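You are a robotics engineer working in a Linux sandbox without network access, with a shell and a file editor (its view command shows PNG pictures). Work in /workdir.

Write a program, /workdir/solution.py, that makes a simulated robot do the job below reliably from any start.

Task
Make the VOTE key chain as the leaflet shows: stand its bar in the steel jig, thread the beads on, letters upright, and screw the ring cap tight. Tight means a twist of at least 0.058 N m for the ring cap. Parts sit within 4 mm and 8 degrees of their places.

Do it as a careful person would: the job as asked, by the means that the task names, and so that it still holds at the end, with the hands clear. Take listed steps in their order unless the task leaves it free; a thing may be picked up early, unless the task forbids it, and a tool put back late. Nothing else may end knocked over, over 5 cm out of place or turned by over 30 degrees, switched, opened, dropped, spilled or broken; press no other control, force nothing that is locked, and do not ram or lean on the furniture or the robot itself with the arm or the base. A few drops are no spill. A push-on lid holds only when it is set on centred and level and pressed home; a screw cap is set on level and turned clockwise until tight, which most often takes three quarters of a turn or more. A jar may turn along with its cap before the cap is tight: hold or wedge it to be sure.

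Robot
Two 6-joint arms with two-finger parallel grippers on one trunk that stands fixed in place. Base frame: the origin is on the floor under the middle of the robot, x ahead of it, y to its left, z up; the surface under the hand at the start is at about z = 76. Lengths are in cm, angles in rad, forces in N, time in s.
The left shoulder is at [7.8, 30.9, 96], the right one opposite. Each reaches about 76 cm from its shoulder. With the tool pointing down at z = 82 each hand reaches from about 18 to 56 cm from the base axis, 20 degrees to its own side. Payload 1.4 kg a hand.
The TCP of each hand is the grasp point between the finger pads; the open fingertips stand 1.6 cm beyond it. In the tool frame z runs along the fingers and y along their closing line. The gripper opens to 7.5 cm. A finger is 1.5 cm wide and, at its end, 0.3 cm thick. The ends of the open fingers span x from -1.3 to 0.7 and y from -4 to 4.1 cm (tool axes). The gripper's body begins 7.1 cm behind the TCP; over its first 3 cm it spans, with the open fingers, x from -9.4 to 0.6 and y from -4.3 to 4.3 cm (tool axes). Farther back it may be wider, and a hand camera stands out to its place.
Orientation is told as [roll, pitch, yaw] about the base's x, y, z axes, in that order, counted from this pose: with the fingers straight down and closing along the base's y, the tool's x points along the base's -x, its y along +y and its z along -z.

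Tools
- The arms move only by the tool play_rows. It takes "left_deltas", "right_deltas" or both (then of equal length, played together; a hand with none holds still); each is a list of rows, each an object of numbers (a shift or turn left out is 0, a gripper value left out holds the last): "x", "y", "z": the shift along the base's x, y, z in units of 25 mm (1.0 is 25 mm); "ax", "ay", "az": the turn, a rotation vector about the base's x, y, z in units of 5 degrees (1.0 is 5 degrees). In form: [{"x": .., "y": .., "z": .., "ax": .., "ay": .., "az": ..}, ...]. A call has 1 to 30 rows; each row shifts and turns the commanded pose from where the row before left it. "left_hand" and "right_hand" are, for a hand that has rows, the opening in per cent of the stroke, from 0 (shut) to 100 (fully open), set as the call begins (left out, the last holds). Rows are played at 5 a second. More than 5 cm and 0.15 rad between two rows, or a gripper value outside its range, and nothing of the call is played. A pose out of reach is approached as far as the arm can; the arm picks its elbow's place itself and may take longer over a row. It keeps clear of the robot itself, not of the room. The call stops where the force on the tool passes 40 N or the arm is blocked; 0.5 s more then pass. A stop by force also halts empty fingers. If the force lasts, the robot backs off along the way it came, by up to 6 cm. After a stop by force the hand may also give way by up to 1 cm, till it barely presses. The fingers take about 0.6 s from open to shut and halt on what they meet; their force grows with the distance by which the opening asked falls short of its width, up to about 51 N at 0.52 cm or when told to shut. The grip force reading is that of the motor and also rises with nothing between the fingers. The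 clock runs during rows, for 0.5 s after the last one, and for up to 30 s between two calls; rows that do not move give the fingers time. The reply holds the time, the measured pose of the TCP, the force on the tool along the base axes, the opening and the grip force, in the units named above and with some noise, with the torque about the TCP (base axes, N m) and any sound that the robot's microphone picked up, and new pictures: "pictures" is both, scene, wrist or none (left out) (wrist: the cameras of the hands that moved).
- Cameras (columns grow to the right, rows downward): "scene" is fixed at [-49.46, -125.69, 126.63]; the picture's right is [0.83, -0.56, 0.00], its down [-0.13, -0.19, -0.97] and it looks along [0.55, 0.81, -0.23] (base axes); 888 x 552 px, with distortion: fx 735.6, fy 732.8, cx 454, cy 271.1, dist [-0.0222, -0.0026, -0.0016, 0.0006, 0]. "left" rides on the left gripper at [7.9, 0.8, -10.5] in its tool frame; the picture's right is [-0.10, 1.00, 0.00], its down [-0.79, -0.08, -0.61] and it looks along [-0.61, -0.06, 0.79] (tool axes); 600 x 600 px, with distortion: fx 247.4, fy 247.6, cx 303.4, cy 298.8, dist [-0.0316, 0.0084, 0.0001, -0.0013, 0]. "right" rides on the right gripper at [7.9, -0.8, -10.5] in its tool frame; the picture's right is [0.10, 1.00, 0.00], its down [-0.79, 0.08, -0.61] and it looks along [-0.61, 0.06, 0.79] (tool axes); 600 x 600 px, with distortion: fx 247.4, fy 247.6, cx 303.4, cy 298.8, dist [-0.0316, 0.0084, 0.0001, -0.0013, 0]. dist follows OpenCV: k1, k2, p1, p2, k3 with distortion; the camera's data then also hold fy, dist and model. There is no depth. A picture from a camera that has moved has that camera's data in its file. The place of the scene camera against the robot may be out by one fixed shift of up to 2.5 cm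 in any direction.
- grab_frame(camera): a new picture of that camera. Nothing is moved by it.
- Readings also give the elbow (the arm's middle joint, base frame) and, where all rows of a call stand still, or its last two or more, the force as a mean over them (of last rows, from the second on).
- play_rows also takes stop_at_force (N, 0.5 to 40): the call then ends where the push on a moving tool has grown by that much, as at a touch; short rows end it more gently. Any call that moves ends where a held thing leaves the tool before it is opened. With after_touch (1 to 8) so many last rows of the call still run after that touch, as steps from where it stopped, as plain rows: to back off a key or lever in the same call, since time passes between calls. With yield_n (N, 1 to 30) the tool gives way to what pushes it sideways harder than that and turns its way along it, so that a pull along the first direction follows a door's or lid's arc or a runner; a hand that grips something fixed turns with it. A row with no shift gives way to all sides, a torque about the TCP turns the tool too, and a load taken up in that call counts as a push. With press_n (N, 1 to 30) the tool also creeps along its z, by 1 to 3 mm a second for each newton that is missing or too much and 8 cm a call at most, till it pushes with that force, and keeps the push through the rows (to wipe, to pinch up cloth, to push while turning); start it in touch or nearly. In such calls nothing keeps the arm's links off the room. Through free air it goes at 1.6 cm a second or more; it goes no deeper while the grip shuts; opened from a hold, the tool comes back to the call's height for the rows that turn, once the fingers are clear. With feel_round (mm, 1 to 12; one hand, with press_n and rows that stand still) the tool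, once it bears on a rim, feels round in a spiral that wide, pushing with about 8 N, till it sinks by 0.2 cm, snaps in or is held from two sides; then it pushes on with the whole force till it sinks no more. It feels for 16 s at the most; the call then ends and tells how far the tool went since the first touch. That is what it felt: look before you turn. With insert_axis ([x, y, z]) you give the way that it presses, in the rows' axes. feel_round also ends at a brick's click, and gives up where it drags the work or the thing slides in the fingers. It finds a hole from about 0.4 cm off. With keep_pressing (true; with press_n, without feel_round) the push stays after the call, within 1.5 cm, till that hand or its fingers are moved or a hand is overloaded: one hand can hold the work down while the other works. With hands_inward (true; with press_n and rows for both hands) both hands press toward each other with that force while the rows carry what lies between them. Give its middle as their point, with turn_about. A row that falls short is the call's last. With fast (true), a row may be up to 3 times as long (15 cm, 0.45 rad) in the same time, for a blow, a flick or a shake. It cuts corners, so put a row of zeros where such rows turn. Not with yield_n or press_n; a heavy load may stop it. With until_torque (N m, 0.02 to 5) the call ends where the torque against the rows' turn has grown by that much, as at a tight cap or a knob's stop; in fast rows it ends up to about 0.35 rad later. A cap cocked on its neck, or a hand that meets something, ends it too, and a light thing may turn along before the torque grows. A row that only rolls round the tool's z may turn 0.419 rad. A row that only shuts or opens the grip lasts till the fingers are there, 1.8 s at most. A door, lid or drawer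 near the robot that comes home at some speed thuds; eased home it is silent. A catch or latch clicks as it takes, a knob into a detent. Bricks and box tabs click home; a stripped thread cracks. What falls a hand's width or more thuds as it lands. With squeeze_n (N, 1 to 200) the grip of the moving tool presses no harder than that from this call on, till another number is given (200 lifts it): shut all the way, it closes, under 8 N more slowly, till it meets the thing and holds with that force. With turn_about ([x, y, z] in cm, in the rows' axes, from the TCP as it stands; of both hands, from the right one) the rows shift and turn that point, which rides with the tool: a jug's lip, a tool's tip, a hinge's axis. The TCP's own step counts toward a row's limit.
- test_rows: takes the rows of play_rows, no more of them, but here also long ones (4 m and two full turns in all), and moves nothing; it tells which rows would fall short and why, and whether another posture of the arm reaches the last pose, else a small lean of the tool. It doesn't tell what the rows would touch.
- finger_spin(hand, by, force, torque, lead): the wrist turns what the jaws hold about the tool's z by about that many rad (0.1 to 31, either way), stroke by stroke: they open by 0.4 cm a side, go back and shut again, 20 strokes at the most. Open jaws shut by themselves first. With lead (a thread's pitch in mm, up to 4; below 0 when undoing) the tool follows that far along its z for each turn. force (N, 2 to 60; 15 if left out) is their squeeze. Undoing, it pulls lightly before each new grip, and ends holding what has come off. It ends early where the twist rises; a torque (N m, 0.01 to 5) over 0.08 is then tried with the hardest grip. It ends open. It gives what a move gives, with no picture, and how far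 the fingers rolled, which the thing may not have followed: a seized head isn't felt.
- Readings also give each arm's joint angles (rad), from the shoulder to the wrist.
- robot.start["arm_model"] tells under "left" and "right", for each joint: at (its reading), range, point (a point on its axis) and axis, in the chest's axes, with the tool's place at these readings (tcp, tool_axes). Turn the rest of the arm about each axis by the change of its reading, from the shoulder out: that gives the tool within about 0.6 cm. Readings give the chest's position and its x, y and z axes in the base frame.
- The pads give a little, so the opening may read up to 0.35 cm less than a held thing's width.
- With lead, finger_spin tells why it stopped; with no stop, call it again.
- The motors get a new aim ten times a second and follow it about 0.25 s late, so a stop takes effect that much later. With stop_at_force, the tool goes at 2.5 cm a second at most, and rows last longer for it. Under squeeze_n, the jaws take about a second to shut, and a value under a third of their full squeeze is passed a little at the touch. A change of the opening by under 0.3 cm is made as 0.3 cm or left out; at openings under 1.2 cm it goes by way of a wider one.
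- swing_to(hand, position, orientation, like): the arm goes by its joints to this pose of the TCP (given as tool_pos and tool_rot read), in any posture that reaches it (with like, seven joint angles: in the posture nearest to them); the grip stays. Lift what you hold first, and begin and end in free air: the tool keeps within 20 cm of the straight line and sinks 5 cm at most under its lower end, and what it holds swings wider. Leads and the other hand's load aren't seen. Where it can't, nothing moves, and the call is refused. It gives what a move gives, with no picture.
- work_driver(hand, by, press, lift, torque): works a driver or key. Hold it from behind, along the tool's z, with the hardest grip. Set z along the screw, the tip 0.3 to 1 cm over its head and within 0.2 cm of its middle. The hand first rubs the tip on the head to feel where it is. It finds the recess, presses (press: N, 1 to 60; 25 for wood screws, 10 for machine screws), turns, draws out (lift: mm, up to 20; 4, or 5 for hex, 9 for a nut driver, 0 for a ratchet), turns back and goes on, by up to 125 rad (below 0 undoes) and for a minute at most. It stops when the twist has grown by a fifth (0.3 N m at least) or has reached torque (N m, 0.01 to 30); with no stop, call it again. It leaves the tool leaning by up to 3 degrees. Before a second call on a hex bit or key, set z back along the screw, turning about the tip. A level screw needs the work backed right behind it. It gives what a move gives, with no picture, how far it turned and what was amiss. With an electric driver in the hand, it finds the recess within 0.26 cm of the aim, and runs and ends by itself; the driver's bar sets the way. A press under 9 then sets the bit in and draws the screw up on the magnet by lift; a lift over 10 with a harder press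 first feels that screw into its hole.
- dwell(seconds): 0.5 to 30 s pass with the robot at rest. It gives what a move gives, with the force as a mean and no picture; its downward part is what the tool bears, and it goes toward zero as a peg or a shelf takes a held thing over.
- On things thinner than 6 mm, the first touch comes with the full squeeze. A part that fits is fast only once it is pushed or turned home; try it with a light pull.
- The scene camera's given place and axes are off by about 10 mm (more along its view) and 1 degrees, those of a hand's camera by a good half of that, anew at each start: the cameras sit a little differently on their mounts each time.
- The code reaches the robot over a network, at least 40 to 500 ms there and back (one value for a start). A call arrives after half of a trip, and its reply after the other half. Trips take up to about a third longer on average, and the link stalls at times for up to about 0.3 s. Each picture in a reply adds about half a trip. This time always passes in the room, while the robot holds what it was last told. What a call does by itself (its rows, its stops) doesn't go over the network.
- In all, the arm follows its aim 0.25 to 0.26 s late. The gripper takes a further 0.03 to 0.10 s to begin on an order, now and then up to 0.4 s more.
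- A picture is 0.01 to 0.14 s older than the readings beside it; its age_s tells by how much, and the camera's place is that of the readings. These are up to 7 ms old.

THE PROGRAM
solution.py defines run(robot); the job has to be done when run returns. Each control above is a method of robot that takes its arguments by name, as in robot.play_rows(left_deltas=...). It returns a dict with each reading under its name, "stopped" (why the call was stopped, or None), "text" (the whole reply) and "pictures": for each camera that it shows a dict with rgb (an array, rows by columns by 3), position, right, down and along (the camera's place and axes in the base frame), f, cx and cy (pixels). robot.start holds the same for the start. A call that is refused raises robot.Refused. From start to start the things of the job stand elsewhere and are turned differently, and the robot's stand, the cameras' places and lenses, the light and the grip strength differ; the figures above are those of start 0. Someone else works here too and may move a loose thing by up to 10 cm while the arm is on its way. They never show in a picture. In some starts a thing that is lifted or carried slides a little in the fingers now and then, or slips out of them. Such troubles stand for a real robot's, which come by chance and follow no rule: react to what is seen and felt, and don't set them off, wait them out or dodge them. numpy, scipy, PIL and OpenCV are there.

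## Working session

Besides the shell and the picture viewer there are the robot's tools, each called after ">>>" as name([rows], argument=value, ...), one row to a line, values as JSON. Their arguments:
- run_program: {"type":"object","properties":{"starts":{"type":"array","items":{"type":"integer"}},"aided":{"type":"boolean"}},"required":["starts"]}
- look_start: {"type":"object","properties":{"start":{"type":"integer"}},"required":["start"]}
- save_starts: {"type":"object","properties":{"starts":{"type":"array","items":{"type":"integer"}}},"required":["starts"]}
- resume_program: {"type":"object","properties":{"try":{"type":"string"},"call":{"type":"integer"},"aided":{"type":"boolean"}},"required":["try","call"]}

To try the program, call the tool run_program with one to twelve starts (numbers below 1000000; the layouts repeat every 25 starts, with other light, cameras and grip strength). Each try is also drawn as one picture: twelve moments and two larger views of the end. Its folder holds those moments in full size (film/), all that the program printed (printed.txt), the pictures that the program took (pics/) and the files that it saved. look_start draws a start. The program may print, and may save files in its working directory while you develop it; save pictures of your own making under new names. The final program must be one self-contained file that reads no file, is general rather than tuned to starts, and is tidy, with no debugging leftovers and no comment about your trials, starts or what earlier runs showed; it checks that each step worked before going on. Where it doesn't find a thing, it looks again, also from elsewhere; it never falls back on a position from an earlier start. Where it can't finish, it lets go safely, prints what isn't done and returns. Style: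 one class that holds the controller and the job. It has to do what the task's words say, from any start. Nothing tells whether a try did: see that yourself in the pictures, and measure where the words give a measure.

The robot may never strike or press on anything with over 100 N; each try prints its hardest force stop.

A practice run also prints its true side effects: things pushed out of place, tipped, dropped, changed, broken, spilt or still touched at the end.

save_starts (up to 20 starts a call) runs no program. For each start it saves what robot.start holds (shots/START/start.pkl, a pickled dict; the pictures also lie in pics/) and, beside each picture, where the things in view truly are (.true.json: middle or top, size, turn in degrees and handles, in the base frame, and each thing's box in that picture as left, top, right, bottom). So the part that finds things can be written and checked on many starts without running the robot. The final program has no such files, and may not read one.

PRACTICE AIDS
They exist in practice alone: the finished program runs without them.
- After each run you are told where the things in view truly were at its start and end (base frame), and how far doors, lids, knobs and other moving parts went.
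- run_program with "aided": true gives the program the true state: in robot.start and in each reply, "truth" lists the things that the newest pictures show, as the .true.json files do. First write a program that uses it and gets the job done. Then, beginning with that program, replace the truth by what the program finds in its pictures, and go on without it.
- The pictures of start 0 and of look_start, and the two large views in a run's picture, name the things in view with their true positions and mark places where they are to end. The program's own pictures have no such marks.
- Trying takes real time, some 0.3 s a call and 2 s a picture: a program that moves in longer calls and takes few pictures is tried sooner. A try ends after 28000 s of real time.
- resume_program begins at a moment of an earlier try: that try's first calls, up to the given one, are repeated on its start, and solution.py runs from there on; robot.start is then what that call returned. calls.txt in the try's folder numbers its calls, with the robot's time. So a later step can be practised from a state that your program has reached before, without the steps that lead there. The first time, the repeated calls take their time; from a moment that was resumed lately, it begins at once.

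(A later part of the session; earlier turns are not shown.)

```bash
cd /workdir/dev; cat p2b.py p3.py
```

```text
# ---------------------------------------------------------------- finding things on the bench

CUBE_SIDES = np.array([np.eye(3), rx(np.pi)] + [rz(k * np.pi / 2) @ rx(np.pi / 2) for k in range(4)])


def blobs(mask, places):
    """The places (x, y) of each patch of a mask, the largest first."""
    labels, count = ndimage.label(mask)
    return sorted((places[labels == k + 1][:, :2] for k in range(count)), key=len, reverse=True)


def rectangle(points):
    """The middle, length, breadth and heading of the smallest rectangle round points."""
    middle, (a, b), angle = cv2.minAreaRect(np.float32(points))
    return np.array(middle), max(a, b), min(a, b), rad(angle) + (np.pi / 2 if b > a else 0.0)


def opened(mask, size):
    return cv2.morphologyEx(np.uint8(mask), cv2.MORPH_OPEN, np.ones((size, size), np.uint8))


def find_board(views):
    """The pose of the wooden board, or None."""
    top = TABLE + BOARD[2]
    image, places = plan_view(views, *BENCH, top, 0.2)
    wood = (image[..., 0] - image[..., 2]) / (image.sum(-1) + 0.1) > 0.1
    for patch in blobs(opened(wood, 9), places):
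        middle, length, breadth, yaw = rectangle(patch)
        if abs(length - BOARD[0]) < 3 and abs(breadth - BOARD[1]) < 2.5:
            T = pose(rz(yaw), [*middle, top])
            T = fit(board_model, views_of(views, T[:3, 3], 10, 4.0), T, blurs=(0.8, 0.5, 0.3, 0.15, 0.1))[0]
            ends = [T, T @ pose(rz(np.pi))]
            blocks = [fit(block_model, views_of(views, apply(end, BLOCK_AT), 6), end, (0, 0, 0, 0.1, 0.1, 0.1))[1]
                      for end in ends]
            return ends[int(np.argmax(blocks))]
    return None


def find_table(views):
    """A frame on the table's front edge with x away from the robot, and rows (x, y, how far it is bare all round)."""
    image, places = plan_view(views, *BENCH, TABLE, 0.25)
    light, tint = image.mean(-1), (image[..., 0] - image[..., 2]) / (image.sum(-1) + 0.1)
    labels, _ = ndimage.label(opened((light > 0.6) & (np.abs(tint) < 0.06), 5))
    bare = (labels > 0) & (np.bincount(labels.ravel())[labels] > 2400)
    front = places[bare.argmax(0), np.arange(bare.shape[1])][bare.any(0)]
    slope, start = stats.siegelslopes(front[:, 0], front[:, 1])
    room = 0.25 * ndimage.distance_transform_edt(np.pad(bare, 1))[1:-1, 1:-1]
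    return pose(rz(-np.arctan(slope)), [start, 0.0, TABLE]), np.c_[places[::4, ::4, :2].reshape(-1, 2), room[::4, ::4].ravel()]


def triangulate(views, pairs):
    """The places of matched features that were seen from clearly different directions."""
    places = []
    for i, j, rays_i, rays_j in pairs:
        A, B = views[i].T, views[j].T
        a, b, base = rays_i @ A[:3, :3].T, rays_j @ B[:3, :3].T, B[:3, 3] - A[:3, 3]
        cosine = (a * b).sum(1)
        along = (a @ base - cosine * (b @ base)) / (1 - cosine ** 2 + 1e-9)
        good = (np.abs(epipolar(A, B, rays_i, rays_j)[0]) < 0.8) & (cosine < np.cos(rad(10))) & (along > 3)
        places.append((A[:3, 3] + a * along[:, None])[good])
    return np.vstack(places)


def find_plane(points, normal, within, width):
    """The unit normal, near the given one, and the points of the plane that holds most of the points."""
    random, best = np.random.default_rng(0), points[:0]
    for a, b, c in points[random.integers(len(points), size=(600, 3))]:
        tried = unit(np.cross(b - a, c - a))
        if abs(tried @ normal) > np.cos(within):
            best = max(best, points[np.abs((points - a) @ tried) < width], key=len)
    if len(best) < 20:
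        return None, best
    for _ in range(3):
        middle = best.mean(0)
        found = np.linalg.eigh(np.cov(best.T))[1][:, 0]
        best = points[np.abs((points - middle) @ found) < width]
    return found * np.sign(found @ normal), best


def find_leaflet(views, points, board):
    """The pose of the leaflet that stands behind the board, or None."""
    behind = points - board[:3, 3]
    behind = points[(behind[:, 0] > 0) & (behind[:, 0] < 30) & (behind[:, 2] > 1) & (behind[:, 2] < 32)]
    normal, sheet = find_plane(behind, ry(LEAFLET_LEAN)[:, 0], 0.4, 0.25) if len(behind) > 20 else (None, None)
    if normal is None:
        return None
    R = rz(heading(normal)) @ ry(LEAFLET_LEAN)
    foot = sheet.mean(0) - R[:, 2] * (sheet[:, 2].mean() - TABLE) / R[2, 2]
    middle = np.array([0.0, 0.0, 10.0])
    seen = views_of(views, foot + R @ middle, 8, 4.0)
    shifts = np.outer(np.arange(-16, 16, 0.3), R[:, 1])
    T = best_of(leaflet_model, seen, foot + R @ middle, [R], shifts, 0.5, 1, middle, 38.0)[0]
    return fit(leaflet_model, seen, T, SLIDING, blurs=(0.4, 0.2))[0]


def sweep(model, views, tiles, turns, heights, blur, size):
    """Poses on square tiles of the bench where a thing of this size seems to be, the likeliest first."""
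    shifts, found = grid_of(TILE / 2, blur, heights), []
    for centre in tiles:
        patches = close_ups(views_of(views, centre, 6), centre, 0.8 * TILE + size, blur)
        for R in turns if len(patches) > 1 else ():
            scores = agreement(model, patches, pose(R, centre), np.broadcast_to(R, (len(shifts), 3, 3)), centre + shifts)
            found += [(scores[k], pose(R, centre + shifts[k])) for k in np.argsort(-scores)[:150] if scores[k] > 0.1]
    poses = []
    for _, T in sorted(found, key=lambda pair: -pair[0]):
        if all(np.hypot(*(T[:2, 3] - other[:2, 3])) > 1.3 * size for other in poses):
            poses.append(T)
    return poses


def best_fit(model, views, options, **how):
    return max((fit(model, views, T, **how) for T in options), key=lambda found: found[1], default=(None, -1.0))


def find_jig(views, tiles, empty, guesses):
    """The jig's pose, at one of the guesses or on the tiles, and how well it fits."""
    model, turns = functools.partial(jig_model, empty=empty), [rz(a) for a in rad(np.arange(0, 180, 15))]

    def options():
        yield from guesses
        yield from sweep(model, views, tiles, turns, (TABLE + JIG[2] - tiles[0][2],), 0.5, 5.0)[:12]

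    best = (None, -1.0)
    for T in options():
        if len(seen := views_of(views, T[:3, 3], 7, 2.0)) > 1:
            best = max(best, fit(model, seen, T, SLIDING, blurs=(0.4, 0.2, 0.1, 0.06)), key=lambda found: found[1])
        if best[1] > 0.42:
            break
    return best


def colour_at(views, centre):
    """The white-balanced colour of a bead's body at centre."""
    colours = []
    for view in views:
        spots = [circle(centre, view.T[:3, 3] - centre, radius, 16)[:, :3] for radius in (0.4, 0.65)]
        colours.append(sample(view.rgb, project(view, np.vstack(spots))) / white_of(view))
    return np.vstack(colours)


def kinds_for(colours):
    """The kinds of part that may show these colours."""
    red, green, blue = (colours / (colours.sum(1, keepdims=True) + 0.05)).T
    if np.mean((red > 0.5) & (green < 0.26)) > 0.25:
        return ["T"]
    if np.mean(blue > 0.43) > 0.25:
        return ["V"]
    if np.mean(colours.max(1) < 0.22) > 0.45:
        return ["bar", "O", "E"]
    return ["E"] if np.mean(blue < 0.16) > 0.4 else ["round", "O", "cap", "E"]


def search(name, views, centre):
    """The pose of a part that lies, stands or leans with its body near centre, and how well it fits."""
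    model, kind = model_of(name), kind_of(name)
    near, close = grid_of(0.4, 0.2, (-0.4, 0.0, 0.4)), grid_of(0.1, 0.1, (-0.1, 0.0, 0.1))
    if kind == "cube":
        leans = [np.eye(3)] + [rz(a) @ rx(rad(25)) @ rz(-a) for a in rad(np.arange(0, 360, 60))]
        turns = [lean @ rz(a) for lean in leans for a in rad(np.arange(0, 90, 15))]
        blanks = [fit(blank_model, views, T, blurs=(0.15,))[0] for T in best_of(blank_model, views, centre, turns, near, 0.2, 3)]
        options = [T for blank in blanks
                   for T in best_of(model, views, blank[:3, 3], blank[:3, :3] @ CUBE_SIDES, close, 0.12, 2)]
        return best_fit(model, views, options)
    if kind == "round":
        turns = [np.eye(3)] + [rz(a) @ rx(rad(tilt)) for tilt, step in ((25, 60), (50, 30), (78, 18))
                               for a in rad(np.arange(0, 360, step))]
        options = best_of(model, views, centre, turns, grid_of(0.5, 0.1), 0.12, 4)
        return best_fit(model, views, options, sway=(0.5, 0.5, 0.5, 0.3, 0.3, 0.07), blurs=(0.12, 0.06))
    if kind == "cap":
        turns = [rz(a) @ rx(rad(tilt)) @ rz(rad(roll)) for a in rad(np.arange(0, 360, 15))
                 for tilt, roll in ((0, 0), (80, 0), (98, 0), (113, 0), (95, -25), (95, 25))]
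        options = [T for body in (0.7, RING_HEIGHT)
                   for T in best_of(model, views, centre, turns, near * 1.5, 0.22, 3, body * UP, 5.0)]
        return best_fit(model, views, options)
    turns = [rz(a) for a in rad(np.arange(0, 90, 15))] + [rz(a) @ rx(np.pi / 2 + 0.04) for a in rad(np.arange(0, 360, 6))]
    model = functools.partial(bar_model, BLOCK[2])
    options = [T for body in (1.0, 1.8) for T in best_of(model, views, centre, turns, near, 0.25, 2, body * UP, 13.0)]
    return best_fit(model, views, options)


def best_first(finds):
    return sorted(finds, key=lambda find: -find.score)


def squared_up(name, T):
    """T without its tilt, where the part rests nearly flat on one of its faces."""
    axes = T[:3, :3].T if kind_of(name) == "cube" else T[None, :3, 2]
    axis = axes[np.abs(axes[:, 2]).argmax()]
    axis = axis * np.sign(axis[2])
    within = {"cube": 10, "round": 14}.get(kind_of(name), 5)
    return pose(turn_onto(axis, UP) @ T[:3, :3], T[:3, 3]) if angle_between(axis, UP) < rad(within) else T

# ---------------------------------------------------------------- room for the hand

def finger_section(z):
    """A finger's back edge, front edge and thickness at the tool's z."""
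    return [np.interp(-z, -FINGER[:, 0], FINGER[:, k]) for k in (1, 2, 3)]


@functools.cache
def hand_shape(hand):
    """Balls (x, y, z, radius, finger) that cover a hand; finger is -1 or 1 for those that ride on one."""
    balls = []
    for z in np.r_[1.6:-0.5:-0.3, -1.0:-6.3:-0.65]:
        back, front, thick = finger_section(z)
        gap = 0.3 if z > -0.9 else 0.7
        for x in np.linspace(back, front, int((front - back) / gap) + 2):
            for y in np.linspace(0, thick, int(thick / 0.9) + 2):
                balls += [(x, side * y, z, 0.0, side) for side in (-1, 1)]
    balls += [(x, y, z, 1.0, 0) for x in np.linspace(-8.8, 0.6, 9) for y in np.linspace(-3.8, 3.8, 7)
              for z in (-7.1, -9.4)]
    balls += [(-4.4, 0.0, z, 3.6, 0) for z in (-11.5, -13.5, -15.5)]
    balls += [(x, 0.8 * SIDE[hand], -11.5, 0.9, 0) for x in np.arange(0.0, 7.0)]
    balls += [(8.3, 0.8 * SIDE[hand], -11.0, 2.4, 0)]
    return np.array(balls)


def hand_balls(hand, T, width):
    """The centres and radii of balls that cover the hand at T and its forearm."""
    shape = hand_shape(hand)
    centres = apply(T, shape[:, :3] + np.outer(shape[:, 4], [0.0, width / 2, 0.0]))
    q = joints_for(T, hand)
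    if q is None:
        return centres, shape[:, 3]
    chain = arm_chain(q, hand)[0]
    arm = np.vstack([np.linspace(chain[1], chain[2], 7), np.linspace(chain[2], chain[3], 3)])
    return np.vstack([centres, arm]), np.r_[shape[:, 3], [4.0] * 7, [4.8] * 3]


def thinned(centres, radii):
    """Fewer balls, for distances that need not be exact."""
    keep = (radii > 0) | (np.arange(len(radii)) % 5 == 0)
    return centres[keep], radii[keep]


def box(T, centre, size):
    return T @ pose(p=centre), np.array(size, float) / 2


def clearance(centres, radii, boxes, least=10.0):
    """The least gap between balls and boxes, up to least."""
    columns = np.ascontiguousarray(centres.T)
    low, high = (columns - radii).min(1), (columns + radii).max(1)
    middles, reaches = np.array([T[:3, 3] for T, _ in boxes]).reshape(-1, 3), [half @ half for _, half in boxes]
    bounds = norm(middles - np.clip(middles, low, high), axis=1) - np.sqrt(reaches)
    for k in np.argsort(bounds):
        if bounds[k] > max(least, 0.0):
            break
        T, half = boxes[k]
        over = np.abs(T[:3, :3].T @ (columns - T[:3, 3:])) - half[:, None]
        outside = np.sqrt((np.maximum(over, 0.0) ** 2).sum(0))
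        least = min(least, (outside + np.minimum(over.max(0), 0.0) - radii).min())
    return least


def is_hidden(place, sight, boxes):
    """Whether one of the boxes stands in front of a place that is seen along this line."""
    return clearance(place - np.outer(np.arange(1.7, 10.0, 0.4), unit(sight)), 0.3, boxes, 0.0) < 0


def body_gap(q, hand):
    """The gap that a hand and its wrist leave to the robot's body at these joint angles, up to 3."""
    T = arm_chain(q, hand)[1]
    if min(apply(T, [WRIST, (8.3, 0.0, -11.0), (0.0, 0.0, 0.0)])[:, 0]) > 26.0:
        return 3.0
    return clearance(*hand_balls(hand, T, STROKE), [box(np.eye(4), *solid) for solid in BODY], 3.0)


def cheapest_way(costs, is_free):
    """The stops that follow stop 0 on the cheapest way to stop 1 over free legs, or None if none is soon found."""
    free = set()
    for _ in range(300):
        toward, way = csgraph.dijkstra(costs, indices=1, return_predecessors=True)[1], [0]
        while toward[way[-1]] >= 0:
            way.append(toward[way[-1]])
        for leg in zip(way, way[1:]):
            if leg not in free and not is_free(*leg):
                costs[leg] = costs[leg[::-1]] = np.inf
                break
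            free.add(leg)
        else:
            return way[1:] or None
    return None


def hand_mask(lens, eye, width, size):
    """1 where a camera, at eye in a gripper's tool frame, sees past that gripper to what it holds."""
    camera, mask = Record(lens=lens, T=eye), np.ones(size, np.uint8)
    solids = [list(itertools.product((-9.4, 1.3), (-4.9, 4.9), (-6.2, -11.0))),
              list(itertools.product((-7.0, -1.5), (-3.2, 3.2), (-9.0, -15.0)))]
    for side in (-1, 1) if abs(eye[1, 3]) < 3 else (np.sign(eye[1, 3]),):
        sections = [list(itertools.product((back, front), (side * width / 2, side * (width / 2 + thick)), (z,)))
                    for z, back, front, thick in np.vstack([FINGER, [-7.6, *FINGER[-1, 1:]]])]
        solids += [a + b for a, b in zip(sections, sections[1:])]
    for corners in solids:
        if apply(inv(eye), corners)[:, 2].min() > 0.5:
            cv2.fillConvexPoly(mask, cv2.convexHull(np.int32(np.round(project(camera, corners)))), 0)
    return cv2.erode(mask, np.ones((3, 3), np.uint8))


# ---------------------------------------------------------------- ways to hold and to rest the parts

PITCHES, YAWS = rad(np.arange(-180, 180, 7.5)), rad(np.arange(0, 360, 15))


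def hover_for(name):
    """How high over its hold on a part the hand may travel."""
    return HOVER + 3.5 * (name == "bar")


def grasp(key, R, point, inside, width, spare=1.2, cost=0.0):
    """A hold with the tool's axes R and the part's point at inside in the tool frame.

    Holds that the part's symmetry makes alike have the same key.
    """
    return Record(key=key, T=pose(R, point - R @ inside), point=np.array(point, float), width=width,
                  opening=width + spare, cost=cost)


def clears_ring(option):
    """Whether fingers that hold the cap like this keep off its ring."""
    x, y, z = apply(inv(option.T), circle(RING_HEIGHT * UP, (0, 1, 0), RING, 40)[:, :3]).T
    back, front, _ = finger_section(z)
    return np.max([back - x, x - front, z - FINGER[0, 0], option.width / 2 - np.abs(y)], axis=0).min() > WIRE + 0.08


def cap_grasps():
    """Holds on the cap's barrel, on its ring as it stands, and across the ring's rim as it lies."""
    found = []
    for k, pitch in enumerate(PITCHES):
        if rad(70) < abs(pitch) < rad(130):
            for (j, yaw), (depth, *how) in itertools.product(enumerate(YAWS), ((1.2, 1.2, 0.0), (1.2, 0.6, 0.5), (1.42, 0.6, 2.0))):
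                barrel = (grasp(("barrel", k, j % 12), aim(yaw, pitch), height * UP, (0.1, 0.0, depth), 2 * BARREL, *how)
                          for height in (0.6, 0.45, 0.3))
                found += itertools.islice(filter(clears_ring, barrel), 1)
        elif rad(-10) < pitch < rad(50):
            how = (RING_HEIGHT * UP, (0.0, 0.0, 0.8))
            found += [grasp(("ring flat", k), aim(yaw, pitch), *how, 2 * WIRE, 2.6) for yaw in YAWS[::12]]
            found += [grasp(("ring edges", k), aim(yaw, pitch), *how, 2 * (RING + WIRE), 1.6) for yaw in YAWS[6::12]]
    for key in itertools.product(["rim"], range(-45, 46, 15), (90, 270), (-24, -12, 0, 12, 24, 36)):
        along, yaw, pitch = rad(key[1:])
        inside = (0.05 + np.clip(0.6 * pitch, -0.25, 0.25), 0.0, 1.35)
        for side, (spare, cost) in itertools.product((rz(0.0), rz(np.pi)), ((1.0, 3.0), (0.5, 3.5))):
            R = side @ ry(along) @ rx(np.pi / 2) @ aim(yaw, pitch)
            found.append(grasp(key, R, RING_HEIGHT * UP, inside, 2 * (RING + WIRE), spare, cost))
    return found


@functools.cache
def grasps_for(kind):
    if kind == "cap":
        return cap_grasps()
    found, centre = [], np.zeros(3)
    for k, pitch in enumerate(PITCHES):
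        level, across = [aim(yaw, pitch) for yaw in YAWS], [rx(s * np.pi / 2) @ aim(0.0, pitch) for s in (-1, 1)]
        if kind == "cube":
            for depth, spare, cost in ((1.15, 1.2, 0.0), (1.15, 0.6, 0.5), (1.55, 0.8, 0.8), (1.85, 0.6, 1.5)):
                how = (centre, (0.1, 0.0, depth), 2 * CUBE, spare, cost)
                found += [grasp(("letters", k), R, *how) for R in level[::6]]
                found += [grasp(("holes", s, k % 12), R, *how) for s, R in enumerate(across)]
        elif kind == "round":
            for spare, cost in ((1.2, 0.0), (0.6, 0.5)):
                found += [grasp(("waist", k), R, centre, (0.15, 0.0, 1.2), 2 * BALL, spare, cost) for R in level]
                found += [grasp(("holes",), R, centre, (0.15, 0.0, 1.25), 2 * BALL_HALF, spare, cost) for R in across]
        else:
            found += [grasp(("shaft", k, j % 6), R, 7.0 * UP, (0.0, 0.0, 0.5), 2 * SHAFT, 1.6) for j, R in enumerate(level)]
    return found


def holds_of(name, hands=HANDS, without=()):
    """The pairs of hand and kind of hold that there are for a part."""
    return {(hand, option.key) for hand in hands for option in grasps_for(kind_of(name)) if option.key[0] not in without}


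def rests_for(kind):
    """The poses in which a part may be put down, over the origin."""
    if kind == "cube":
        return [pose(rz(yaw) @ side, CUBE * UP) for side in CUBE_SIDES for yaw in YAWS[:6]]
    if kind == "round":
        lying = [pose(rz(yaw) @ CUBE_SIDES[2], BALL * UP) for yaw in YAWS[:12:3]]
        return lying + [pose(side, BALL_HALF * UP) for side in CUBE_SIDES[:2]]
    if kind == "bar":
        return [pose(rz(yaw)) @ pose(rx(np.pi / 2), (0.0, 5.0, FOOT[0] / 2)) for yaw in YAWS]
    return [pose(rz(yaw)) @ pose(rx(rad(tilt)) @ rz(rad(roll)), (0.0, 2.0, height)) for yaw in YAWS[::2]
            for tilt, roll, height in ((98, 0, 0.8), (91, 24, 0.7), (91, -24, 0.7))]
```

```bash
cd /workdir/dev; cat p4.py
```

```text
# ---------------------------------------------------------------- the controller and the job

class KeyChainJob:
    def __init__(self, robot):
        self.robot = robot
        self.reply = robot.start
        self.mount = {hand: inv(reading_pose(robot.start, hand)) @ camera_pose(robot.start["pictures"][hand])
                      for hand in HANDS}
        self.lens = {hand: lens_of(robot.start["pictures"][hand]) for hand in HANDS}
        self.size = robot.start["pictures"]["right"]["rgb"].shape[:2]
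        self.errors = {hand: np.zeros(len(ARM_ERROR)) for hand in HANDS}
        self.level = np.eye(4)
        self.command = {hand: reading_pose(robot.start, hand) for hand in HANDS}
        self.lead = {hand: np.zeros(3) for hand in HANDS}
        self.bias = {hand: np.zeros(3) for hand in HANDS}
        self.high, self.views, self.pairs = [], [], []
        self.board = self.edge = self.leaflet = self.bare = None
        self.parts, self.misses = {}, []
        self.load = dict.fromkeys(HANDS)
        self.mounted, self.placed = [], 0
        self.turned, self.tight = 0.0, False
        self.attempt, self.setbacks = (None, None), collections.Counter()
        self.random = np.random.default_rng(0)

    # ------------------------------------------------------------ where the hands are

    def eye(self, hand):
        return nudged(self.mount[hand], self.errors[hand][6:])

    def joints(self, hand):
        return joints_for(reading_pose(self.reply, hand), hand)

    def tool_at(self, hand, q):
        """The true pose of the fingers where the joints read q."""
        return shifted(self.level @ arm_chain(q + joint_error(q, hand, self.errors[hand]), hand)[1], self.bias[hand])

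    def tool(self, hand):
        return self.tool_at(hand, self.joints(hand))

    def joints_to_read(self, hand, T):
        """What the joints read with the fingers truly at T, or None out of reach."""
        q = joints_for(inv(self.level) @ shifted(T, -self.bias[hand]), hand)
        return None if q is None else q - joint_error(q, hand, self.errors[hand])

    def slack(self, hand, T):
        """How far the arm is from a joint's end or the robot's body with the fingers at T; negative out of reach."""
        q = self.joints_to_read(hand, T)
        least = -1.0 if q is None else min(((q - JOINT_LOW) * LOW_WEIGHT).min(), (JOINT_HIGH - q).min())
        return least if least < -0.1 or (gap := body_gap(q, hand)) >= 3.0 else min(least, 0.05 * gap)

    def width(self, hand):
        return self.reply[hand + "_width"]

    # ------------------------------------------------------------ moving

    def play(self, paths, widths=None, **options):
        """Commands a list of poses, as they are read, for each hand; tells why it stopped, if it did."""
        count = max(map(len, paths.values()))
        rows = {}
        for hand, path in paths.items():
            poses = [self.command[hand]] + path + path[-1:] * (count - len(path))
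            steps = [between(a, b) / np.repeat([rad(5), 2.5], 3) for a, b in zip(poses, poses[1:])]
            rows[hand] = [dict(zip(("ax", "ay", "az", "x", "y", "z"), map(float, step))) for step in steps]
            self.command[hand] = path[-1]
        for hand, width in (widths or {}).items():
            options[hand + "_hand"] = float(np.clip(100 * width / STROKE, 0, 100))
        for first in range(0, count, 30):
            deltas = {hand + "_deltas": rows[hand][first:first + 30] for hand in rows}
            self.reply = self.robot.play_rows(**deltas, **options)
            if why := self.reply["stopped"] or "out of reach" * ("out of reach" in self.reply["text"]):
                break
        for hand in paths:
            reading = reading_pose(self.reply, hand)
            if why or norm(between(reading, self.command[hand])[3:]) > 2.5:
                self.command[hand], self.lead[hand] = reading, np.zeros(3)
        return why

    def move(self, paths, widths=None, **options):
        """Plays paths along which nothing should be met."""
        if why := self.play(paths, widths, **options):
            raise RuntimeError("a move was cut short: %s" % why)

    def grip(self, hand, width, **options):
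        self.move({hand: [self.command[hand]]}, {hand: width}, **options)

    def joint_path(self, hand, stops, step=3.5):
        """Poses, as they are read, along straight lines in the joints from here through these joint angles."""
        # The arm's own command drifts from the sum of the rows, so it is reckoned anew from the reading.
        self.command[hand] = nudged(self.command[hand], 0.7 * between(self.command[hand], reading_pose(self.reply, hand)))
        path, q = [], joints_for(self.command[hand], hand)
        q = self.joints(hand) if q is None else q
        for goal in stops:
            fine = [arm_chain(a, hand)[1] for a in np.linspace(q, goal, 13)]
            longest = max(max(norm(d[3:]) / step, norm(d[:3]) / 0.135) for d in map(between, fine, fine[1:]))
            path += [arm_chain(a, hand)[1] for a in np.linspace(q, goal, int(12 * longest) + 2)[1:]] + fine[-1:]
            q = goal
        self.lead[hand], self.bias[hand] = np.zeros(3), np.zeros(3)
        # A nearly straight arm takes longer to come to rest.
        return path + path[-1:] * (4 if q[2] < 1.0 else 0)

    def line_path(self, hand, stops, step):
        """Poses, as they are read, that take the fingers straight through these true poses."""
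        path = [self.command[hand]]
        for T in stops:
            if self.slack(hand, T) < -0.02:
                raise RuntimeError("the way leads out of the arm's reach")
            start = path[-1]
            way = between(start, shifted(arm_chain(self.joints_to_read(hand, T), hand)[1], self.lead[hand]))
            count = int(max(norm(way[3:]) / step, norm(way[:3]) / 0.11)) + 1
            path += [nudged(start, way * k / count) for k in range(1, count + 1)]
        return path[1:]

    def slide(self, hand, *stops, step=0.5, **options):
        self.move({hand: self.line_path(hand, stops, step)}, **options)

    def lower(self, hand, T, rise=0.6, step=0.3):
        """After a move down, brings the fingers down onto T with the lead that the joints' friction then needs."""
        trail = self.command[hand][:3, 3] - reading_pose(self.reply, hand)[:3, 3]
        self.lead[hand] = np.clip(0.3 * self.lead[hand] + 0.7 * trail, -0.6, 0.6)
        self.slide(hand, shifted(T, rise * UP), T, step=step)

    def obstacles(self, without=()):
        """Boxes that cover the bench and what stands on it."""
        boxes = [box(self.edge, (39.7, 0.0, -2.5), (80.0, 300.0, 5.0)), box(self.board, -BOARD[2] / 2 * UP, BOARD),
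                 box(self.board, BLOCK_AT + BLOCK[2] / 2 * UP, BLOCK),
                 box(self.leaflet, (4.85, 0.0, 15.5), (10.0, LEAFLET[0] + 1.5, 32.0)),
                 box(self.edge, (apply(inv(self.edge), self.leaflet[:3, 3])[0] + 20.0, 0.0, 15.0), (20.0, 300.0, 30.0))]
        boxes += [box(self.board, peg + 0.2 * UP, (0.35, 0.35, 0.5)) for peg in PEGS]
        for name, T in self.parts.items():
            if name not in without and not self.is_held(name):
                boxes += [box(T, *solid) for solid in SOLIDS[kind_of(name)]]
        return boxes

    def is_held(self, name):
        return any(load is not None and load.name == name for load in self.load.values())

    def balls(self, hand, T, width):
        """The centres and radii of balls that cover a hand at T, its forearm and its load."""
        centres, radii = hand_balls(hand, T, width)
        if (load := self.load[hand]) is None:
            return centres, radii
        corners = apply(T @ load.T, corners_of(load.name))
        return np.vstack([centres, corners]), np.r_[radii, np.zeros(len(corners))]

    def other_balls(self, hand):
        return thinned(*self.balls(OTHER[hand], self.tool(OTHER[hand]), self.width(OTHER[hand])))

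    def room(self, hand, T, width, boxes, other=None):
        """The least gap that the hand at T leaves to these boxes and to the balls of the other hand."""
        centres, radii = self.balls(hand, T, width)
        gap = clearance(centres, radii, boxes, 3.0)
        if other is not None:
            centres, radii = thinned(centres, radii)
            gap = min(gap, (distance.cdist(centres, other[0]) - radii[:, None] - other[1]).min() - 2.0)
        return gap

    def withdraw(self, hand, length=4.0):
        """Draws a hand off what it is near, in the direction that leaves it the most room."""
        T, boxes, other = self.tool(hand), self.obstacles(), self.other_balls(hand)
        back, inward = -T[:3, 2], unit((shoulder(hand) - T[:3, 3]) * [1, 1, 0])

        def merit(way):
            stops = [shifted(T, share * length * way) for share in (0.1, 0.2, 0.35, 0.6, 1.0)]
            gaps = [min(self.room(hand, stop, self.width(hand), boxes, other), 2.0) for stop in stops]
            return gaps[-1] + sum(gap + 20 * min(gap, 0.1) for gap in gaps) - 50 * (self.slack(hand, stops[-1]) < 0.02)

        ways = unit(np.array([UP, back, back + UP, back * [1, 1, 0.01], inward + UP, inward]))
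        self.slide(hand, shifted(T, length * max(ways, key=lambda way: merit(way) + 0.2 * way[2])))

    def route(self, hand, goal, width):
        """Joint angles through which the hand gets to goal with room around it and its load, or None."""
        boxes, other, start = self.obstacles(), self.other_balls(hand), self.tool(hand)
        ends = [(T[:3, 3], self.room(hand, T, width, boxes, other)) for T in (start, goal)]
        if ends[1][1] < 0:
            return None

        def is_free(q):
            T = self.tool_at(hand, q)
            wanted = min([1.5] + [gap - 0.2 + 0.15 * norm(T[:3, 3] - end) for end, gap in ends])
            return self.room(hand, T, width, boxes, other) >= wanted and body_gap(q, hand) > 0.4

        def leg_is_free(a, b):
            return all(map(is_free, np.linspace(a, b, int(np.abs(b - a) @ LEVERS / 1.5) + 2)[1:-1]))

        vias = [pose(aim(-0.3 * SIDE[hand], 0.4), [x, 20.0 * SIDE[hand], 98.0]) for x in (30.0, 40.0)]
        for T in (start, goal):
            high = max(97 - T[2, 3], 2)
            vias += [shifted(T, by) for by in ([0, 0, 4], [0, 0, 10], [-3, 0, 8], [-6, 0, high], [-12, 0, 6], -6 * T[:3, 2])]
        stops = [self.joints(hand), self.joints_to_read(hand, goal)]
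        vias = [self.joints_to_read(hand, T) for T in vias if self.slack(hand, T) > 0.02]
        for _ in range(3):
            stops += filter(is_free, vias)
            # A leg counts by its length, and for more where a load that slipped would miss the table.
            places = apply(inv(self.edge), [self.tool_at(hand, q)[:3, 3] for q in stops])
            overhang = np.maximum(3.0 - places[:, 0], 0.0) * (self.load[hand] is not None)
            costs = distance.cdist(stops, stops, w=LEVERS ** 2) + 1.0 + 2 * (overhang + overhang[:, None])
            if way := cheapest_way(costs, lambda a, b: leg_is_free(stops[a], stops[b])):
                return [stops[k] for k in way]
            shares = self.random.choice([0.0, 0.0, 0.3, 0.7, 1.0, 1.0], (50, 1))
            vias = stops[0] + shares * (stops[1] - stops[0]) + 0.3 * self.random.standard_normal((50, 6))
            vias = np.clip(vias, JOINT_LOW + 0.1 / LOW_WEIGHT, JOINT_HIGH - 0.1)
        return None

    def try_travel(self, hand, goal, width=None):
        """Takes a hand to goal through free air, sending the other hand aside if need be; False with no free way."""
        if self.slack(hand, goal) < 0:
            return False
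        span = max(self.width(hand), width or 0.0)
        if self.room(hand, goal, span, [], self.other_balls(hand)) < 1.0 or (way := self.route(hand, goal, span)) is None:
            self.park(OTHER[hand])
            if width is not None and width < span:
                self.grip(hand, span := width)
            way = self.route(hand, goal, span)
        if way is not None:
            self.move({hand: self.joint_path(hand, way)}, None if width is None else {hand: width})
        return way is not None

    def travel(self, hand, goal, width=None):
        if not self.try_travel(hand, goal, width):
            raise RuntimeError("no free way for the %s hand" % hand)

    def park(self, hand):
        goal = pose(aim(0.0, 0.35), [30.0, 42.0 * SIDE[hand], 97.0])
        if norm(self.tool(hand)[:3, 3] - goal[:3, 3]) > 2:
            way = self.route(hand, goal, self.width(hand))
            if way is not None:
                self.move({hand: self.joint_path(hand, way)})

    # ------------------------------------------------------------ looking

    def snap(self, hand):
        """A picture from a hand's camera, placed by the arm's readings."""
        picture = self.robot.grab_frame(camera=hand)["pictures"][hand]
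        q = joints_for(camera_pose(picture) @ inv(self.mount[hand]), hand)
        return self.located(Record(hand=hand, rgb=picture["rgb"], lens=self.lens[hand], q=q, mount=self.mount[hand]))

    def located(self, view):
        """The view with its pose and the mask of what both hands leave clear, as their poses are now known."""
        hand, other = view.hand, OTHER[view.hand]
        view.T = self.tool_at(hand, view.q) @ self.eye(hand)
        past_other = hand_mask(view.lens, inv(self.tool(other)) @ view.T, self.width(other), self.size)
        view.clear = hand_mask(view.lens, self.eye(hand), self.width(hand), self.size) & cv2.erode(past_other, None)
        return view

    def viewpoint(self, hand, target, reach, dislike, other=None):
        """The cost and the pose from which a hand's camera best sees target, given a dislike of each line of sight."""
        eye, width, here = self.eye(hand), self.width(hand), self.tool(hand)
        mask = cv2.erode(hand_mask(self.lens[hand], eye, width, self.size), np.ones((51, 51), np.uint8))
        boxes, options = self.obstacles() + [box(self.edge, (40.0, 0.0, 2.5), (80.0, 300.0, 5.0))], []
        for yaw, pitch, below in itertools.product(heading(target - shoulder(hand)) + rad(np.arange(-90, 91, 15)),
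                                                   rad([-10, 5, 20, 35, 48, 60]), rad([0, 12, 24, 36])):
            R = aim(yaw, pitch)
            sight = eye[:3, :3] @ [0.0, -np.sin(below), np.cos(below)]
            if sample(mask, project(Record(lens=self.lens[hand], T=eye), eye[:3, 3] + sight)) < 1:
                continue
            sight = R @ sight
            cost = dislike(sight)
            for far in (1.0, 1.25, 1.6, 2.1):
                T = pose(R, target - reach * far * sight - R @ eye[:3, 3])
                way = 0.1 * norm(T[:3, :3] - here[:3, :3]) + norm(T[:3, 3] - here[:3, 3]) / 100
                options.append((far + cost + way, T))
        for cost, T in sorted(options, key=lambda option: option[0]):
            if self.slack(hand, T) > 0.06 and self.room(hand, T, width, boxes, other) > 1.5:
                return cost, T
        return np.inf, None

    def inspect(self, target, count, hands=HANDS, reach=13.0, slope=rad(60), apart=0.7):
        """New views of a place from different sides."""
        def dislike(sight):
            novelty = min([angle_between(sight, target - view.T[:3, 3]) for view in views] + [apart])
            return 0.8 * abs(dip(sight) - slope) - 2 * novelty + is_hidden(target, sight, boxes)

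        views, boxes = [], self.obstacles()
        for _ in range(count):
            options = [(*self.viewpoint(hand, target, reach, dislike), hand) for hand in hands]
            for _, T, hand in sorted(options, key=lambda option: option[0] + 2 * (self.load[option[2]] is not None)):
                if T is not None and self.try_travel(hand, T):
                    views.append(self.snap(hand))
                    break
        return views
```

```bash
cd /workdir/dev; cat p5.py p6.py
```

```text
    # ------------------------------------------------------------ getting to know the bench

    def take_in(self, views, spreads):
        """Adds views to those of the bench, learns the arms' errors from them all and finds the board."""
        for view in views:
            view.features = find_features(view)
            self.pairs += [(len(self.views), k, *shared) for k, known in enumerate(self.views)
                           if (shared := match_features(view, known))]
            self.views.append(view)
        self.shift_views(inv(self.level))
        adjust(self.views, self.pairs, self.errors, spreads)
        board = find_board(self.high)
        if board is None:
            raise RuntimeError("the board is not to be seen")
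        board = fit(board_model, views_of(self.views, board[:3, 3], 16, 4.0), board, blurs=(0.15, 0.1))[0]
        self.board = pose(rz(heading(board[:3, 0])), [*board[:2, 3], TABLE + BOARD[2]])
        self.level = self.board @ inv(board)
        self.shift_views(self.level)

    def shift_views(self, T):
        for view in self.views:
            view.T = T @ view.T

    def tiles(self, centre=None, radius=np.inf):
        """The middles of square tiles that cover the bench round the board, or their part round centre."""
        board, front = (apply(inv(self.edge), T[:3, 3]) for T in (self.board, self.leaflet))
        xs, ys = np.arange(TILE / 2, front[0] + 9, TILE), board[1] + np.arange(-36, 27, TILE)
        tiles = apply(self.edge, list(itertools.product(xs, ys, [0.8])))
        leaflet = self.obstacles()[3:4]
        return [tile for tile in tiles if clearance(tile[None], 0.0, leaflet) > -1.5
                and (centre is None or np.hypot(*(tile - centre)[:2]) < radius)]

    def scan(self):
        """Pictures of the bench from high up, with both wrists turned many ways."""
        views = []
        for right, left in SCAN:
            goals = {hand: pose(aim(rad(yaw), rad(pitch)), [x, y, z])
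                     for hand, (x, y, z, yaw, pitch) in zip(HANDS, (right, left))}
            if self.leaflet is None:
                paths = {hand: self.joint_path(hand, [self.joints_to_read(hand, goals[hand])]) for hand in HANDS}
                self.move(paths, dict.fromkeys(HANDS, STROKE))
                views += [self.snap(hand) for hand in HANDS]
            else:
                views += [self.snap(hand) for hand in HANDS if self.try_travel(hand, goals[hand])]
        return views

    def map_bench(self):
        """Finds the table's edge, the leaflet, the jig and the bar, which the hands have to keep clear of."""
        self.edge, self.bare = find_table(self.high)
        leaflet = find_leaflet(self.high, triangulate(self.views, self.pairs), self.board)
        if leaflet is None:
            raise RuntimeError("the leaflet is not to be seen")
        self.leaflet, known = leaflet, self.parts.get("jig")
        jig, score = find_jig(self.views, self.tiles(), not self.placed, [] if known is None else [known])
        if score < 0.3:
            raise RuntimeError("the jig is not to be seen")
        if known is not None and jig[:3, 0] @ known[:3, 0] < 0:
            jig = jig @ pose(rz(np.pi))
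        stack = ORDER[:self.placed]
        self.parts = {name: jig @ inv(known) @ T if name in stack else T
                      for name, T in self.parts.items() if name in stack or self.is_held(name)}
        self.parts["jig"] = jig
        self.identify(self.views, [apply(self.board, BLOCK_AT + 1.5 * UP)], 0.3, ["bar"])
        if "bar" in self.parts and norm(self.parts["bar"][:3, 3] - apply(self.board, BLOCK_AT)) < 0.6:
            self.parts["bar"] = pose(self.board[:3, :3], self.parts["bar"][:3, 3])

    def close_views(self):
        """Pictures of the board and the jig from nearby."""
        jig, views = self.parts["jig"][:3, 3], []
        along = sorted((apply(self.board, (x, y, 0.0)) for x, y in ((-9, -4), (-5, 3), (0, -4), (5, 3), (11, -2))),
                       key=lambda place: place[1])
        for place in along[::-1]:
            views += self.inspect(place, 2, ("left",), reach=15.0, slope=rad(50))
        self.park("left")
        for place in along[2::-1] + [jig]:
            views += self.inspect(place, 2, ("right",), reach=15.0, slope=rad(50))
        return views + self.inspect(jig + 9 * UP, 3, ("right",), reach=15.0, slope=rad(20), apart=1.0)

    def survey(self):
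        """Looks the whole bench over; the same pictures calibrate the arms."""
        known = [body_of(name, T) for name, T in self.parts.items() if name in ORDER[self.placed:] and not self.is_held(name)]
        self.high, self.views, self.pairs = self.scan(), [], []
        self.take_in(self.high, (20, 12, 8, 5, 3, 2, 1.5, 1, 0.7, 0.5, 0.5, 0.5))
        self.map_bench()
        self.take_in(self.close_views(), (6, 4, 3, 2, 1.5, 1, 0.7, 0.5, 0.5))
        self.map_bench()
        name = ORDER[len(self.mounted)]
        if self.placed > len(self.mounted) and not self.check_seated(name, []):
            self.placed -= 1
            del self.parts[name]
        doubtful = self.look_for(known, [self.high, self.views])
        if name not in self.parts:
            self.check_seated(name, [], 0.33)
        if self.missing():
            board, views = apply(inv(self.edge), self.board[:3, 3]), []
            for side in (22, 14, 6, -2, -10, -20, -30):
                views += self.inspect(apply(self.edge, board + (0.0, side, 0.0)), 3, reach=19.0)
            doubtful += self.look_for([], [views])
        for find in best_first(doubtful):
            self.enter(find, 0.19)

    # ------------------------------------------------------------ finding the parts

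    def missing(self):
        return [name for name in ORDER if name not in self.parts]

    def is_vacant(self, place):
        boxes = self.obstacles()
        return clearance(place[None], 0.0, boxes[3:5] + boxes[5 + len(PEGS):]) > 0.35

    def recognise(self, kinds, views, place):
        """The find that fits the views best at a place; it counts for less where the fingers have shut in vain."""
        finds, doubt = [], 0.04 * sum(norm(place - miss) < 1.2 for miss in self.misses)
        for kind in kinds:
            if all(find.score < 0.5 for find in finds):
                T, score = search(kind, views, place)
                finds.append(Record(kind=kind, T=T, place=place, score=score - doubt - 0.06 * (kind == "round")))
        return best_first(finds)[0]

    def enter(self, find, least):
        """Takes a find for a missing part if it is at least that good; tells whether it did."""
        names = [name for name in self.missing() if name.endswith(find.kind)]
        if not names or find.score < least or not self.is_vacant(body_of(find.kind, find.T)):
            return False
        self.parts[names[0]] = squared_up(find.kind, find.T)
        return True

    def identify(self, views, places, least, names=ORDER):
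        """Enters the missing parts that the views show at these places; gives the finds left in doubt."""
        doubtful = []
        for place in places:
            wanted, boxes = {name.split()[-1] for name in names if name not in self.parts}, self.obstacles()
            if wanted and self.is_vacant(place):
                open_views = [view for view in views if not is_hidden(place, place - view.T[:3, 3], boxes)]
                seen = max(views_of(open_views, place, 6), views_of(views, place, 3), key=len)
                if len(seen) > 1 and (kinds := [kind for kind in kinds_for(colour_at(seen, place)) if kind in wanted]):
                    find = self.recognise(kinds, seen, place)
                    doubtful += [] if self.enter(find, least) else [find]
        return doubtful

    def look_for(self, places, batches):
        """Searches these places and then the bench in batches of views, looks closer where in doubt, and gives what stays so."""
        doubtful, tried = self.identify(batches[-1], places, 0.42), list(places)
        areas = [(self.tiles(), (0.0, BOARD[2]), 20), (self.tiles(self.parts["jig"][:3, 3], 1.3 * TILE), (JIG[2],), 3)]
        for views in batches:
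            if self.missing():
                places = [T[:3, 3] for tiles, heights, count in areas
                          for T in sweep(lump_model, views, tiles, [np.eye(3)], heights, 0.2, 1.0)[:count]]
                places = [place for place in places if all(norm(place - other) > 0.5 for other in tried)]
                tried += places
                doubtful += self.identify(batches[-1], places, 0.42)
        for find in [find for find in best_first(doubtful) if find.score > 0.18 and self.is_vacant(find.place)][:6]:
            if self.missing() and self.is_vacant(find.place):
                doubtful += self.identify(self.inspect(find.place, 3), [find.place], 0.35)
        return doubtful

    def find_again(self, name):
        """Looks at a part that was put down, since it may have settled another way."""
        place = body_of(name, self.parts[name])
        views = self.inspect(place, 3)
        del self.parts[name]
        if len(views) > 1:
            self.enter(self.recognise([name.split()[-1]], views, place), {"cube": 0.33, "round": 0.15}.get(kind_of(name), 0.24))

    def confirm(self, name, hand, within=0.5):
        """Sets a hand's pose right against a resting part; False where its camera doesn't show that part there."""
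        model = functools.partial(bar_model, BLOCK[2]) if name == "bar" else model_of(name)
        shift = misplacement(self.snap(hand), Record(model=model, T=self.parts[name], point=np.zeros(3)), within, within)
        if shift is not None:
            self.bias[hand] = self.bias[hand] + shift
        return shift is not None

    # ------------------------------------------------------------ planning

    def effort(self, hand, T, opening, boxes, rise):
        """How awkward it is for a hand to come down onto T from that far over it; None where it can't."""
        slack = self.slack(hand, T)
        if slack < 0.04 or (slack := min(slack, self.slack(hand, shifted(T, rise * UP)))) < 0.04:
            return None
        centres, radii = hand_balls(hand, T, opening)
        if (floor := clearance(centres, radii, boxes[:2])) < -0.1 or (gap := clearance(centres, radii, boxes[2:], 2.0)) < -0.1:
            return None
        low = clearance(centres + 0.5 * UP, radii, boxes[:2])
        grazing = 40 * (max(0.02 - floor, 0.0) + max(0.1 - gap, 0.0))
        pitch = np.arctan2(-T[2, 0], -T[2, 2])
        posture = min(1.5 * (pitch - 0.4) ** 2, 2.0) + 4 * T[2, 1] ** 2
        return 0.08 / slack + 0.25 / max(gap, 0.1) + 0.3 / max(low, 0.1) + grazing + posture

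    def outlook(self, hand, T):
        """How badly both cameras could watch a small part meet the bar's tip, with the hand that holds it at T."""
        sight = -T[:3, :3] @ self.eye(hand)[:3, 3]
        away = abs(wrap(-SIDE[hand] * heading(sight) - rad(65)))
        return 4 * np.clip(away - rad(40), 0.0, 1.0) if dip(sight) < rad(44) else np.inf

    def holds_at(self, name, T, keys, boxes, rise, plain=True, known=None, watched=False):
        """For each of these pairs of hand and kind of hold, the cost and the grasp that take or leave a part at T best."""
        found, known = {}, {} if known is None else known
        for option in grasps_for(kind_of(name)):
            up = T[2, :3] @ option.T[:3, :3]
            if up[2] > 0.2 or abs(up[1]) > 0.6 or (plain and option.opening < option.width + 0.9):
                continue
            for key in keys.intersection(itertools.product(HANDS, [option.key])):
                tool = T @ option.T
                extra = option.cost + 4.0 * self.setbacks[name, key] + (self.outlook(key[0], tool) if watched else 0.0)
                if found.get(key, (1e3,))[0] < extra + 2.0:
                    continue
                mark = (key[0], option.opening, (tool[:3].round(2) + 0.0).tobytes())
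                if mark not in known:
                    known[mark] = self.effort(key[0], tool, option.opening, boxes, rise)
                if known[mark] is not None and known[mark] + extra < found.get(key, (np.inf,))[0]:
                    found[key] = (known[mark] + extra, option)
        return found

    def spots(self, name):
        """Free places to put a part down: handy for the right hand, for the left, for both, and near the part."""
        reach = norm(corners_of(name), axis=1).max() if name in ("bar", "cap") else 0.0
        places = [np.r_[x, y, TABLE] for x, y, room in self.bare if room >= 2.5 + 0.4 * reach]
        places += [apply(self.board, (x, 0.0, 0.0)) for x in (-6.0, -3.0, 0.2, 3.4, 6.6, 9.8) if reach < 6]
        boxes = self.obstacles([name])
        boxes = boxes[2:5] + boxes[5 + len(PEGS):]
        gaps = np.array([min(clearance(place[None] + UP, 0.0, boxes), 7.0) for place in places])
        places, gaps = np.array(places)[gaps > 2.6 + 0.4 * reach], gaps[gaps > 2.6 + 0.4 * reach]
        far = {hand: np.abs(norm(places[:, :2] - shoulder(hand)[:2], axis=1) - 35) for hand in HANDS}
        near = norm(places - self.parts[name][:3, 3], axis=1)
        costs = (far["right"] + 0.1 * near, far["left"] + 0.3 * near, np.maximum(*far.values()), far["right"] + near)
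        return [places[k] for k in {int(np.argmin(cost - 1.5 * gaps + 4 * self.whim(name, len(gaps)))) for cost in costs}]

    def whim(self, name, count=None):
        """A random cost that makes the choices differ after troubles with a part."""
        return self.random.uniform(0.0, 1.5 * min(self.setbacks[name], 3), count)

    def plan(self, name, goals, top, keys):
        """The next move that brings a part down from the height top to a goal (pose, cost) in one of these holds.

        It names a hand, its grasp, where to take the part and whether that is the goal or a rest on the way.
        """
        boxes, onward, known = self.obstacles([name]), {}, {}
        for T, extra in goals:
            holds = self.holds_at(name, T, keys, boxes, top - T[2, 3], watched=top > TABLE + BAR_LENGTH)
            for key, (cost, option) in holds.items():
                if (cost := cost + extra + self.whim(name)) < onward.get(key, (np.inf,))[0]:
                    onward[key] = (cost, T, option, True)
        first = {(hand, load.grasp.key): (0.0, load.grasp) for hand, load in self.load.items() if load is not None}
        first = first or self.holds_at(name, self.parts[name], holds_of(name), boxes, hover_for(name), False)

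        def best(holds):
            return min([(cost + onward[key][0], key) for key, (cost, _) in holds.items() if key in onward],
                       default=(np.inf, None))

        for useful, enough in ((set(first) | set(onward), 7.5), (holds_of(name), 18.0)):
            if best(first)[0] < enough:
                break
            rests = [shifted(T, spot) for spot in self.spots(name) for T in rests_for(kind_of(name))]
            rests = [(T, self.holds_at(name, T, useful, boxes, hover_for(name), True, known)) for T in rests]
            for T, holds in rests * 3:
                rest_cost = best(holds)[0] + 3.0
                for key, (cost, option) in holds.items():
                    if cost + rest_cost < onward.get(key, (np.inf,))[0]:
                        onward[key] = (cost + rest_cost, T, option, False)
        key = best(first)[1]
        if key is None:
            raise RuntimeError("no way to take the %s" % name)
        (_, T, there, final), here = onward[key], first[key][1]
        return Record(key=key, grasp=here, to=pose(T[:3, :3] @ there.T[:3, :3] @ here.T[:3, :3].T, T[:3, 3]), final=final)

    # ------------------------------------------------------------ taking and leaving parts

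    def holds(self, hand):
        """Whether the fingers stand as wide as their load is."""
        width = self.load[hand].grasp.width
        return max(width - 0.45, 0.3 * width) < self.width(hand) < width + 0.3

    def held_pose(self, hand):
        return self.tool(hand) @ self.load[hand].T

    def carrying(self, hand, T):
        """The tool's pose that has the held part at T."""
        return T @ inv(self.load[hand].T)

    def see_load(self, hand, strict=True):
        """Corrects the held part's place in the hand, where it may have slid, by a new view; gives that view."""
        load, held, view = self.load[hand], self.held_pose(hand), self.snap(hand)
        right, down, _ = sight_axes(view, apply(held, load.grasp.point))
        shift, score = track(model_of(load.name), view, held, np.array([0.25 * right, 0.8 * down]), 0.05)
        if not self.holds(hand) or (strict and score < 0.18):
            raise RuntimeError("the %s isn't in the fingers as it should be" % load.name)
        self.parts[load.name] = shifted(held, shift * (score >= 0.18))
        load.T = inv(self.tool(hand)) @ self.parts[load.name]
        return view

    def close_in(self, name, hand, goal):
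        """Comes down round a part under the eye of the hand's camera; False where it is gone or something is in the way."""
        if not self.confirm(name, hand, 0.7):
            return False
        self.slide(hand, shifted(goal, 2.0 * UP), step=0.7)
        if not self.confirm(name, hand):
            return False
        for rise in (1.6, 0.6, 0.6):
            self.lower(hand, goal, rise, 0.4)
            self.confirm(name, hand, 0.25)
            off = between(self.tool(hand), goal)[3:]
            if norm(off) > 0.6 or (norm(off) < 0.17 and abs(off @ goal[:3, 1]) < 0.09):
                break
        return norm(off) < 0.4

    def take_hold(self, name, hand, option, hover, squeeze=SQUEEZE):
        """Goes to that height over a part, comes down and shuts the fingers on it."""
        # The wire of a lying ring is so low that the fingertips have to go right down to what it lies on.
        goal = shifted(self.parts[name] @ option.T, -0.12 * (option.key[0] == "rim") * UP)
        self.travel(hand, shifted(goal, hover * UP), option.opening)
        if self.close_in(name, hand, goal):
            self.grip(hand, 0.0, squeeze_n=TOUCH)
            self.grip(hand, 0.0, squeeze_n=squeeze)
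            T = pose(option.T[:3, :3].T, (inv(self.tool(hand)) @ self.parts[name])[:3, 3])
            self.load[hand] = Record(name=name, grasp=option, seated=False, T=shifted(T, [0.0, -apply(T, option.point)[1], 0.0]))
            if self.holds(hand):
                return
            self.load[hand] = None
            self.misses.append(body_of(name, self.parts[name]))
            self.grip(hand, max(option.opening, self.width(hand) + 0.6))
        self.slide(hand, shifted(goal, hover * UP))
        raise RuntimeError("the %s could not be taken where it was" % name)

    def pick(self, name, hand, option):
        self.take_hold(name, hand, option, hover_for(name))
        self.slide(hand, shifted(self.tool(hand), 3.0 * UP))
        self.see_load(hand)

    def let_go(self, hand, T):
        """Opens the fingers, leaving their load at T, and draws them off."""
        load, width = self.load[hand], max(self.load[hand].grasp.width, self.width(hand))
        self.parts[load.name], self.load[hand] = T, None
        if "ring" in load.grasp.key[0]:
            self.grip(hand, load.grasp.opening)
            self.slide(hand, shifted(self.tool(hand), RING_HOVER * UP))
        else:
            self.grip(hand, width + min(load.grasp.opening - load.grasp.width, 0.9))
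            self.withdraw(hand)

    def put_down(self, hand, T):
        self.travel(hand, shifted(self.carrying(hand, T), 3.0 * UP))
        self.slide(hand, shifted(self.carrying(hand, T), 1.5 * UP))
        self.see_load(hand, False)
        self.lower(hand, self.carrying(hand, T), 1.2)
        self.let_go(hand, T)

    def set_aside(self, hand):
        name = self.load[hand].name
        goals = [(shifted(T, spot), 0.0) for spot in self.spots(name) for T in rests_for(kind_of(name))]
        self.put_down(hand, self.plan(name, goals, TABLE + 5.0, holds_of(name)).to)

    def fetch(self, name, goals, top, hands=HANDS[:1]):
        """Gets a part into a hand, held so that it can come down onto one of the goals; tells the hand and the goal."""
        for _ in range(6):
            if name not in self.parts:
                raise RuntimeError("the %s is not to be found" % name)
            self.attempt = (name, None)
            step = self.plan(name, goals, top, holds_of(name, hands, ("holes", "rim")))
            hand, self.attempt = step.key[0], (name, step.key)
            if self.load[hand] is None:
                self.pick(name, hand, step.grasp)
            if step.final:
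                return hand, step.to
            self.put_down(hand, step.to)
            self.find_again(name)
        raise RuntimeError("the %s could not be turned the right way" % name)
```

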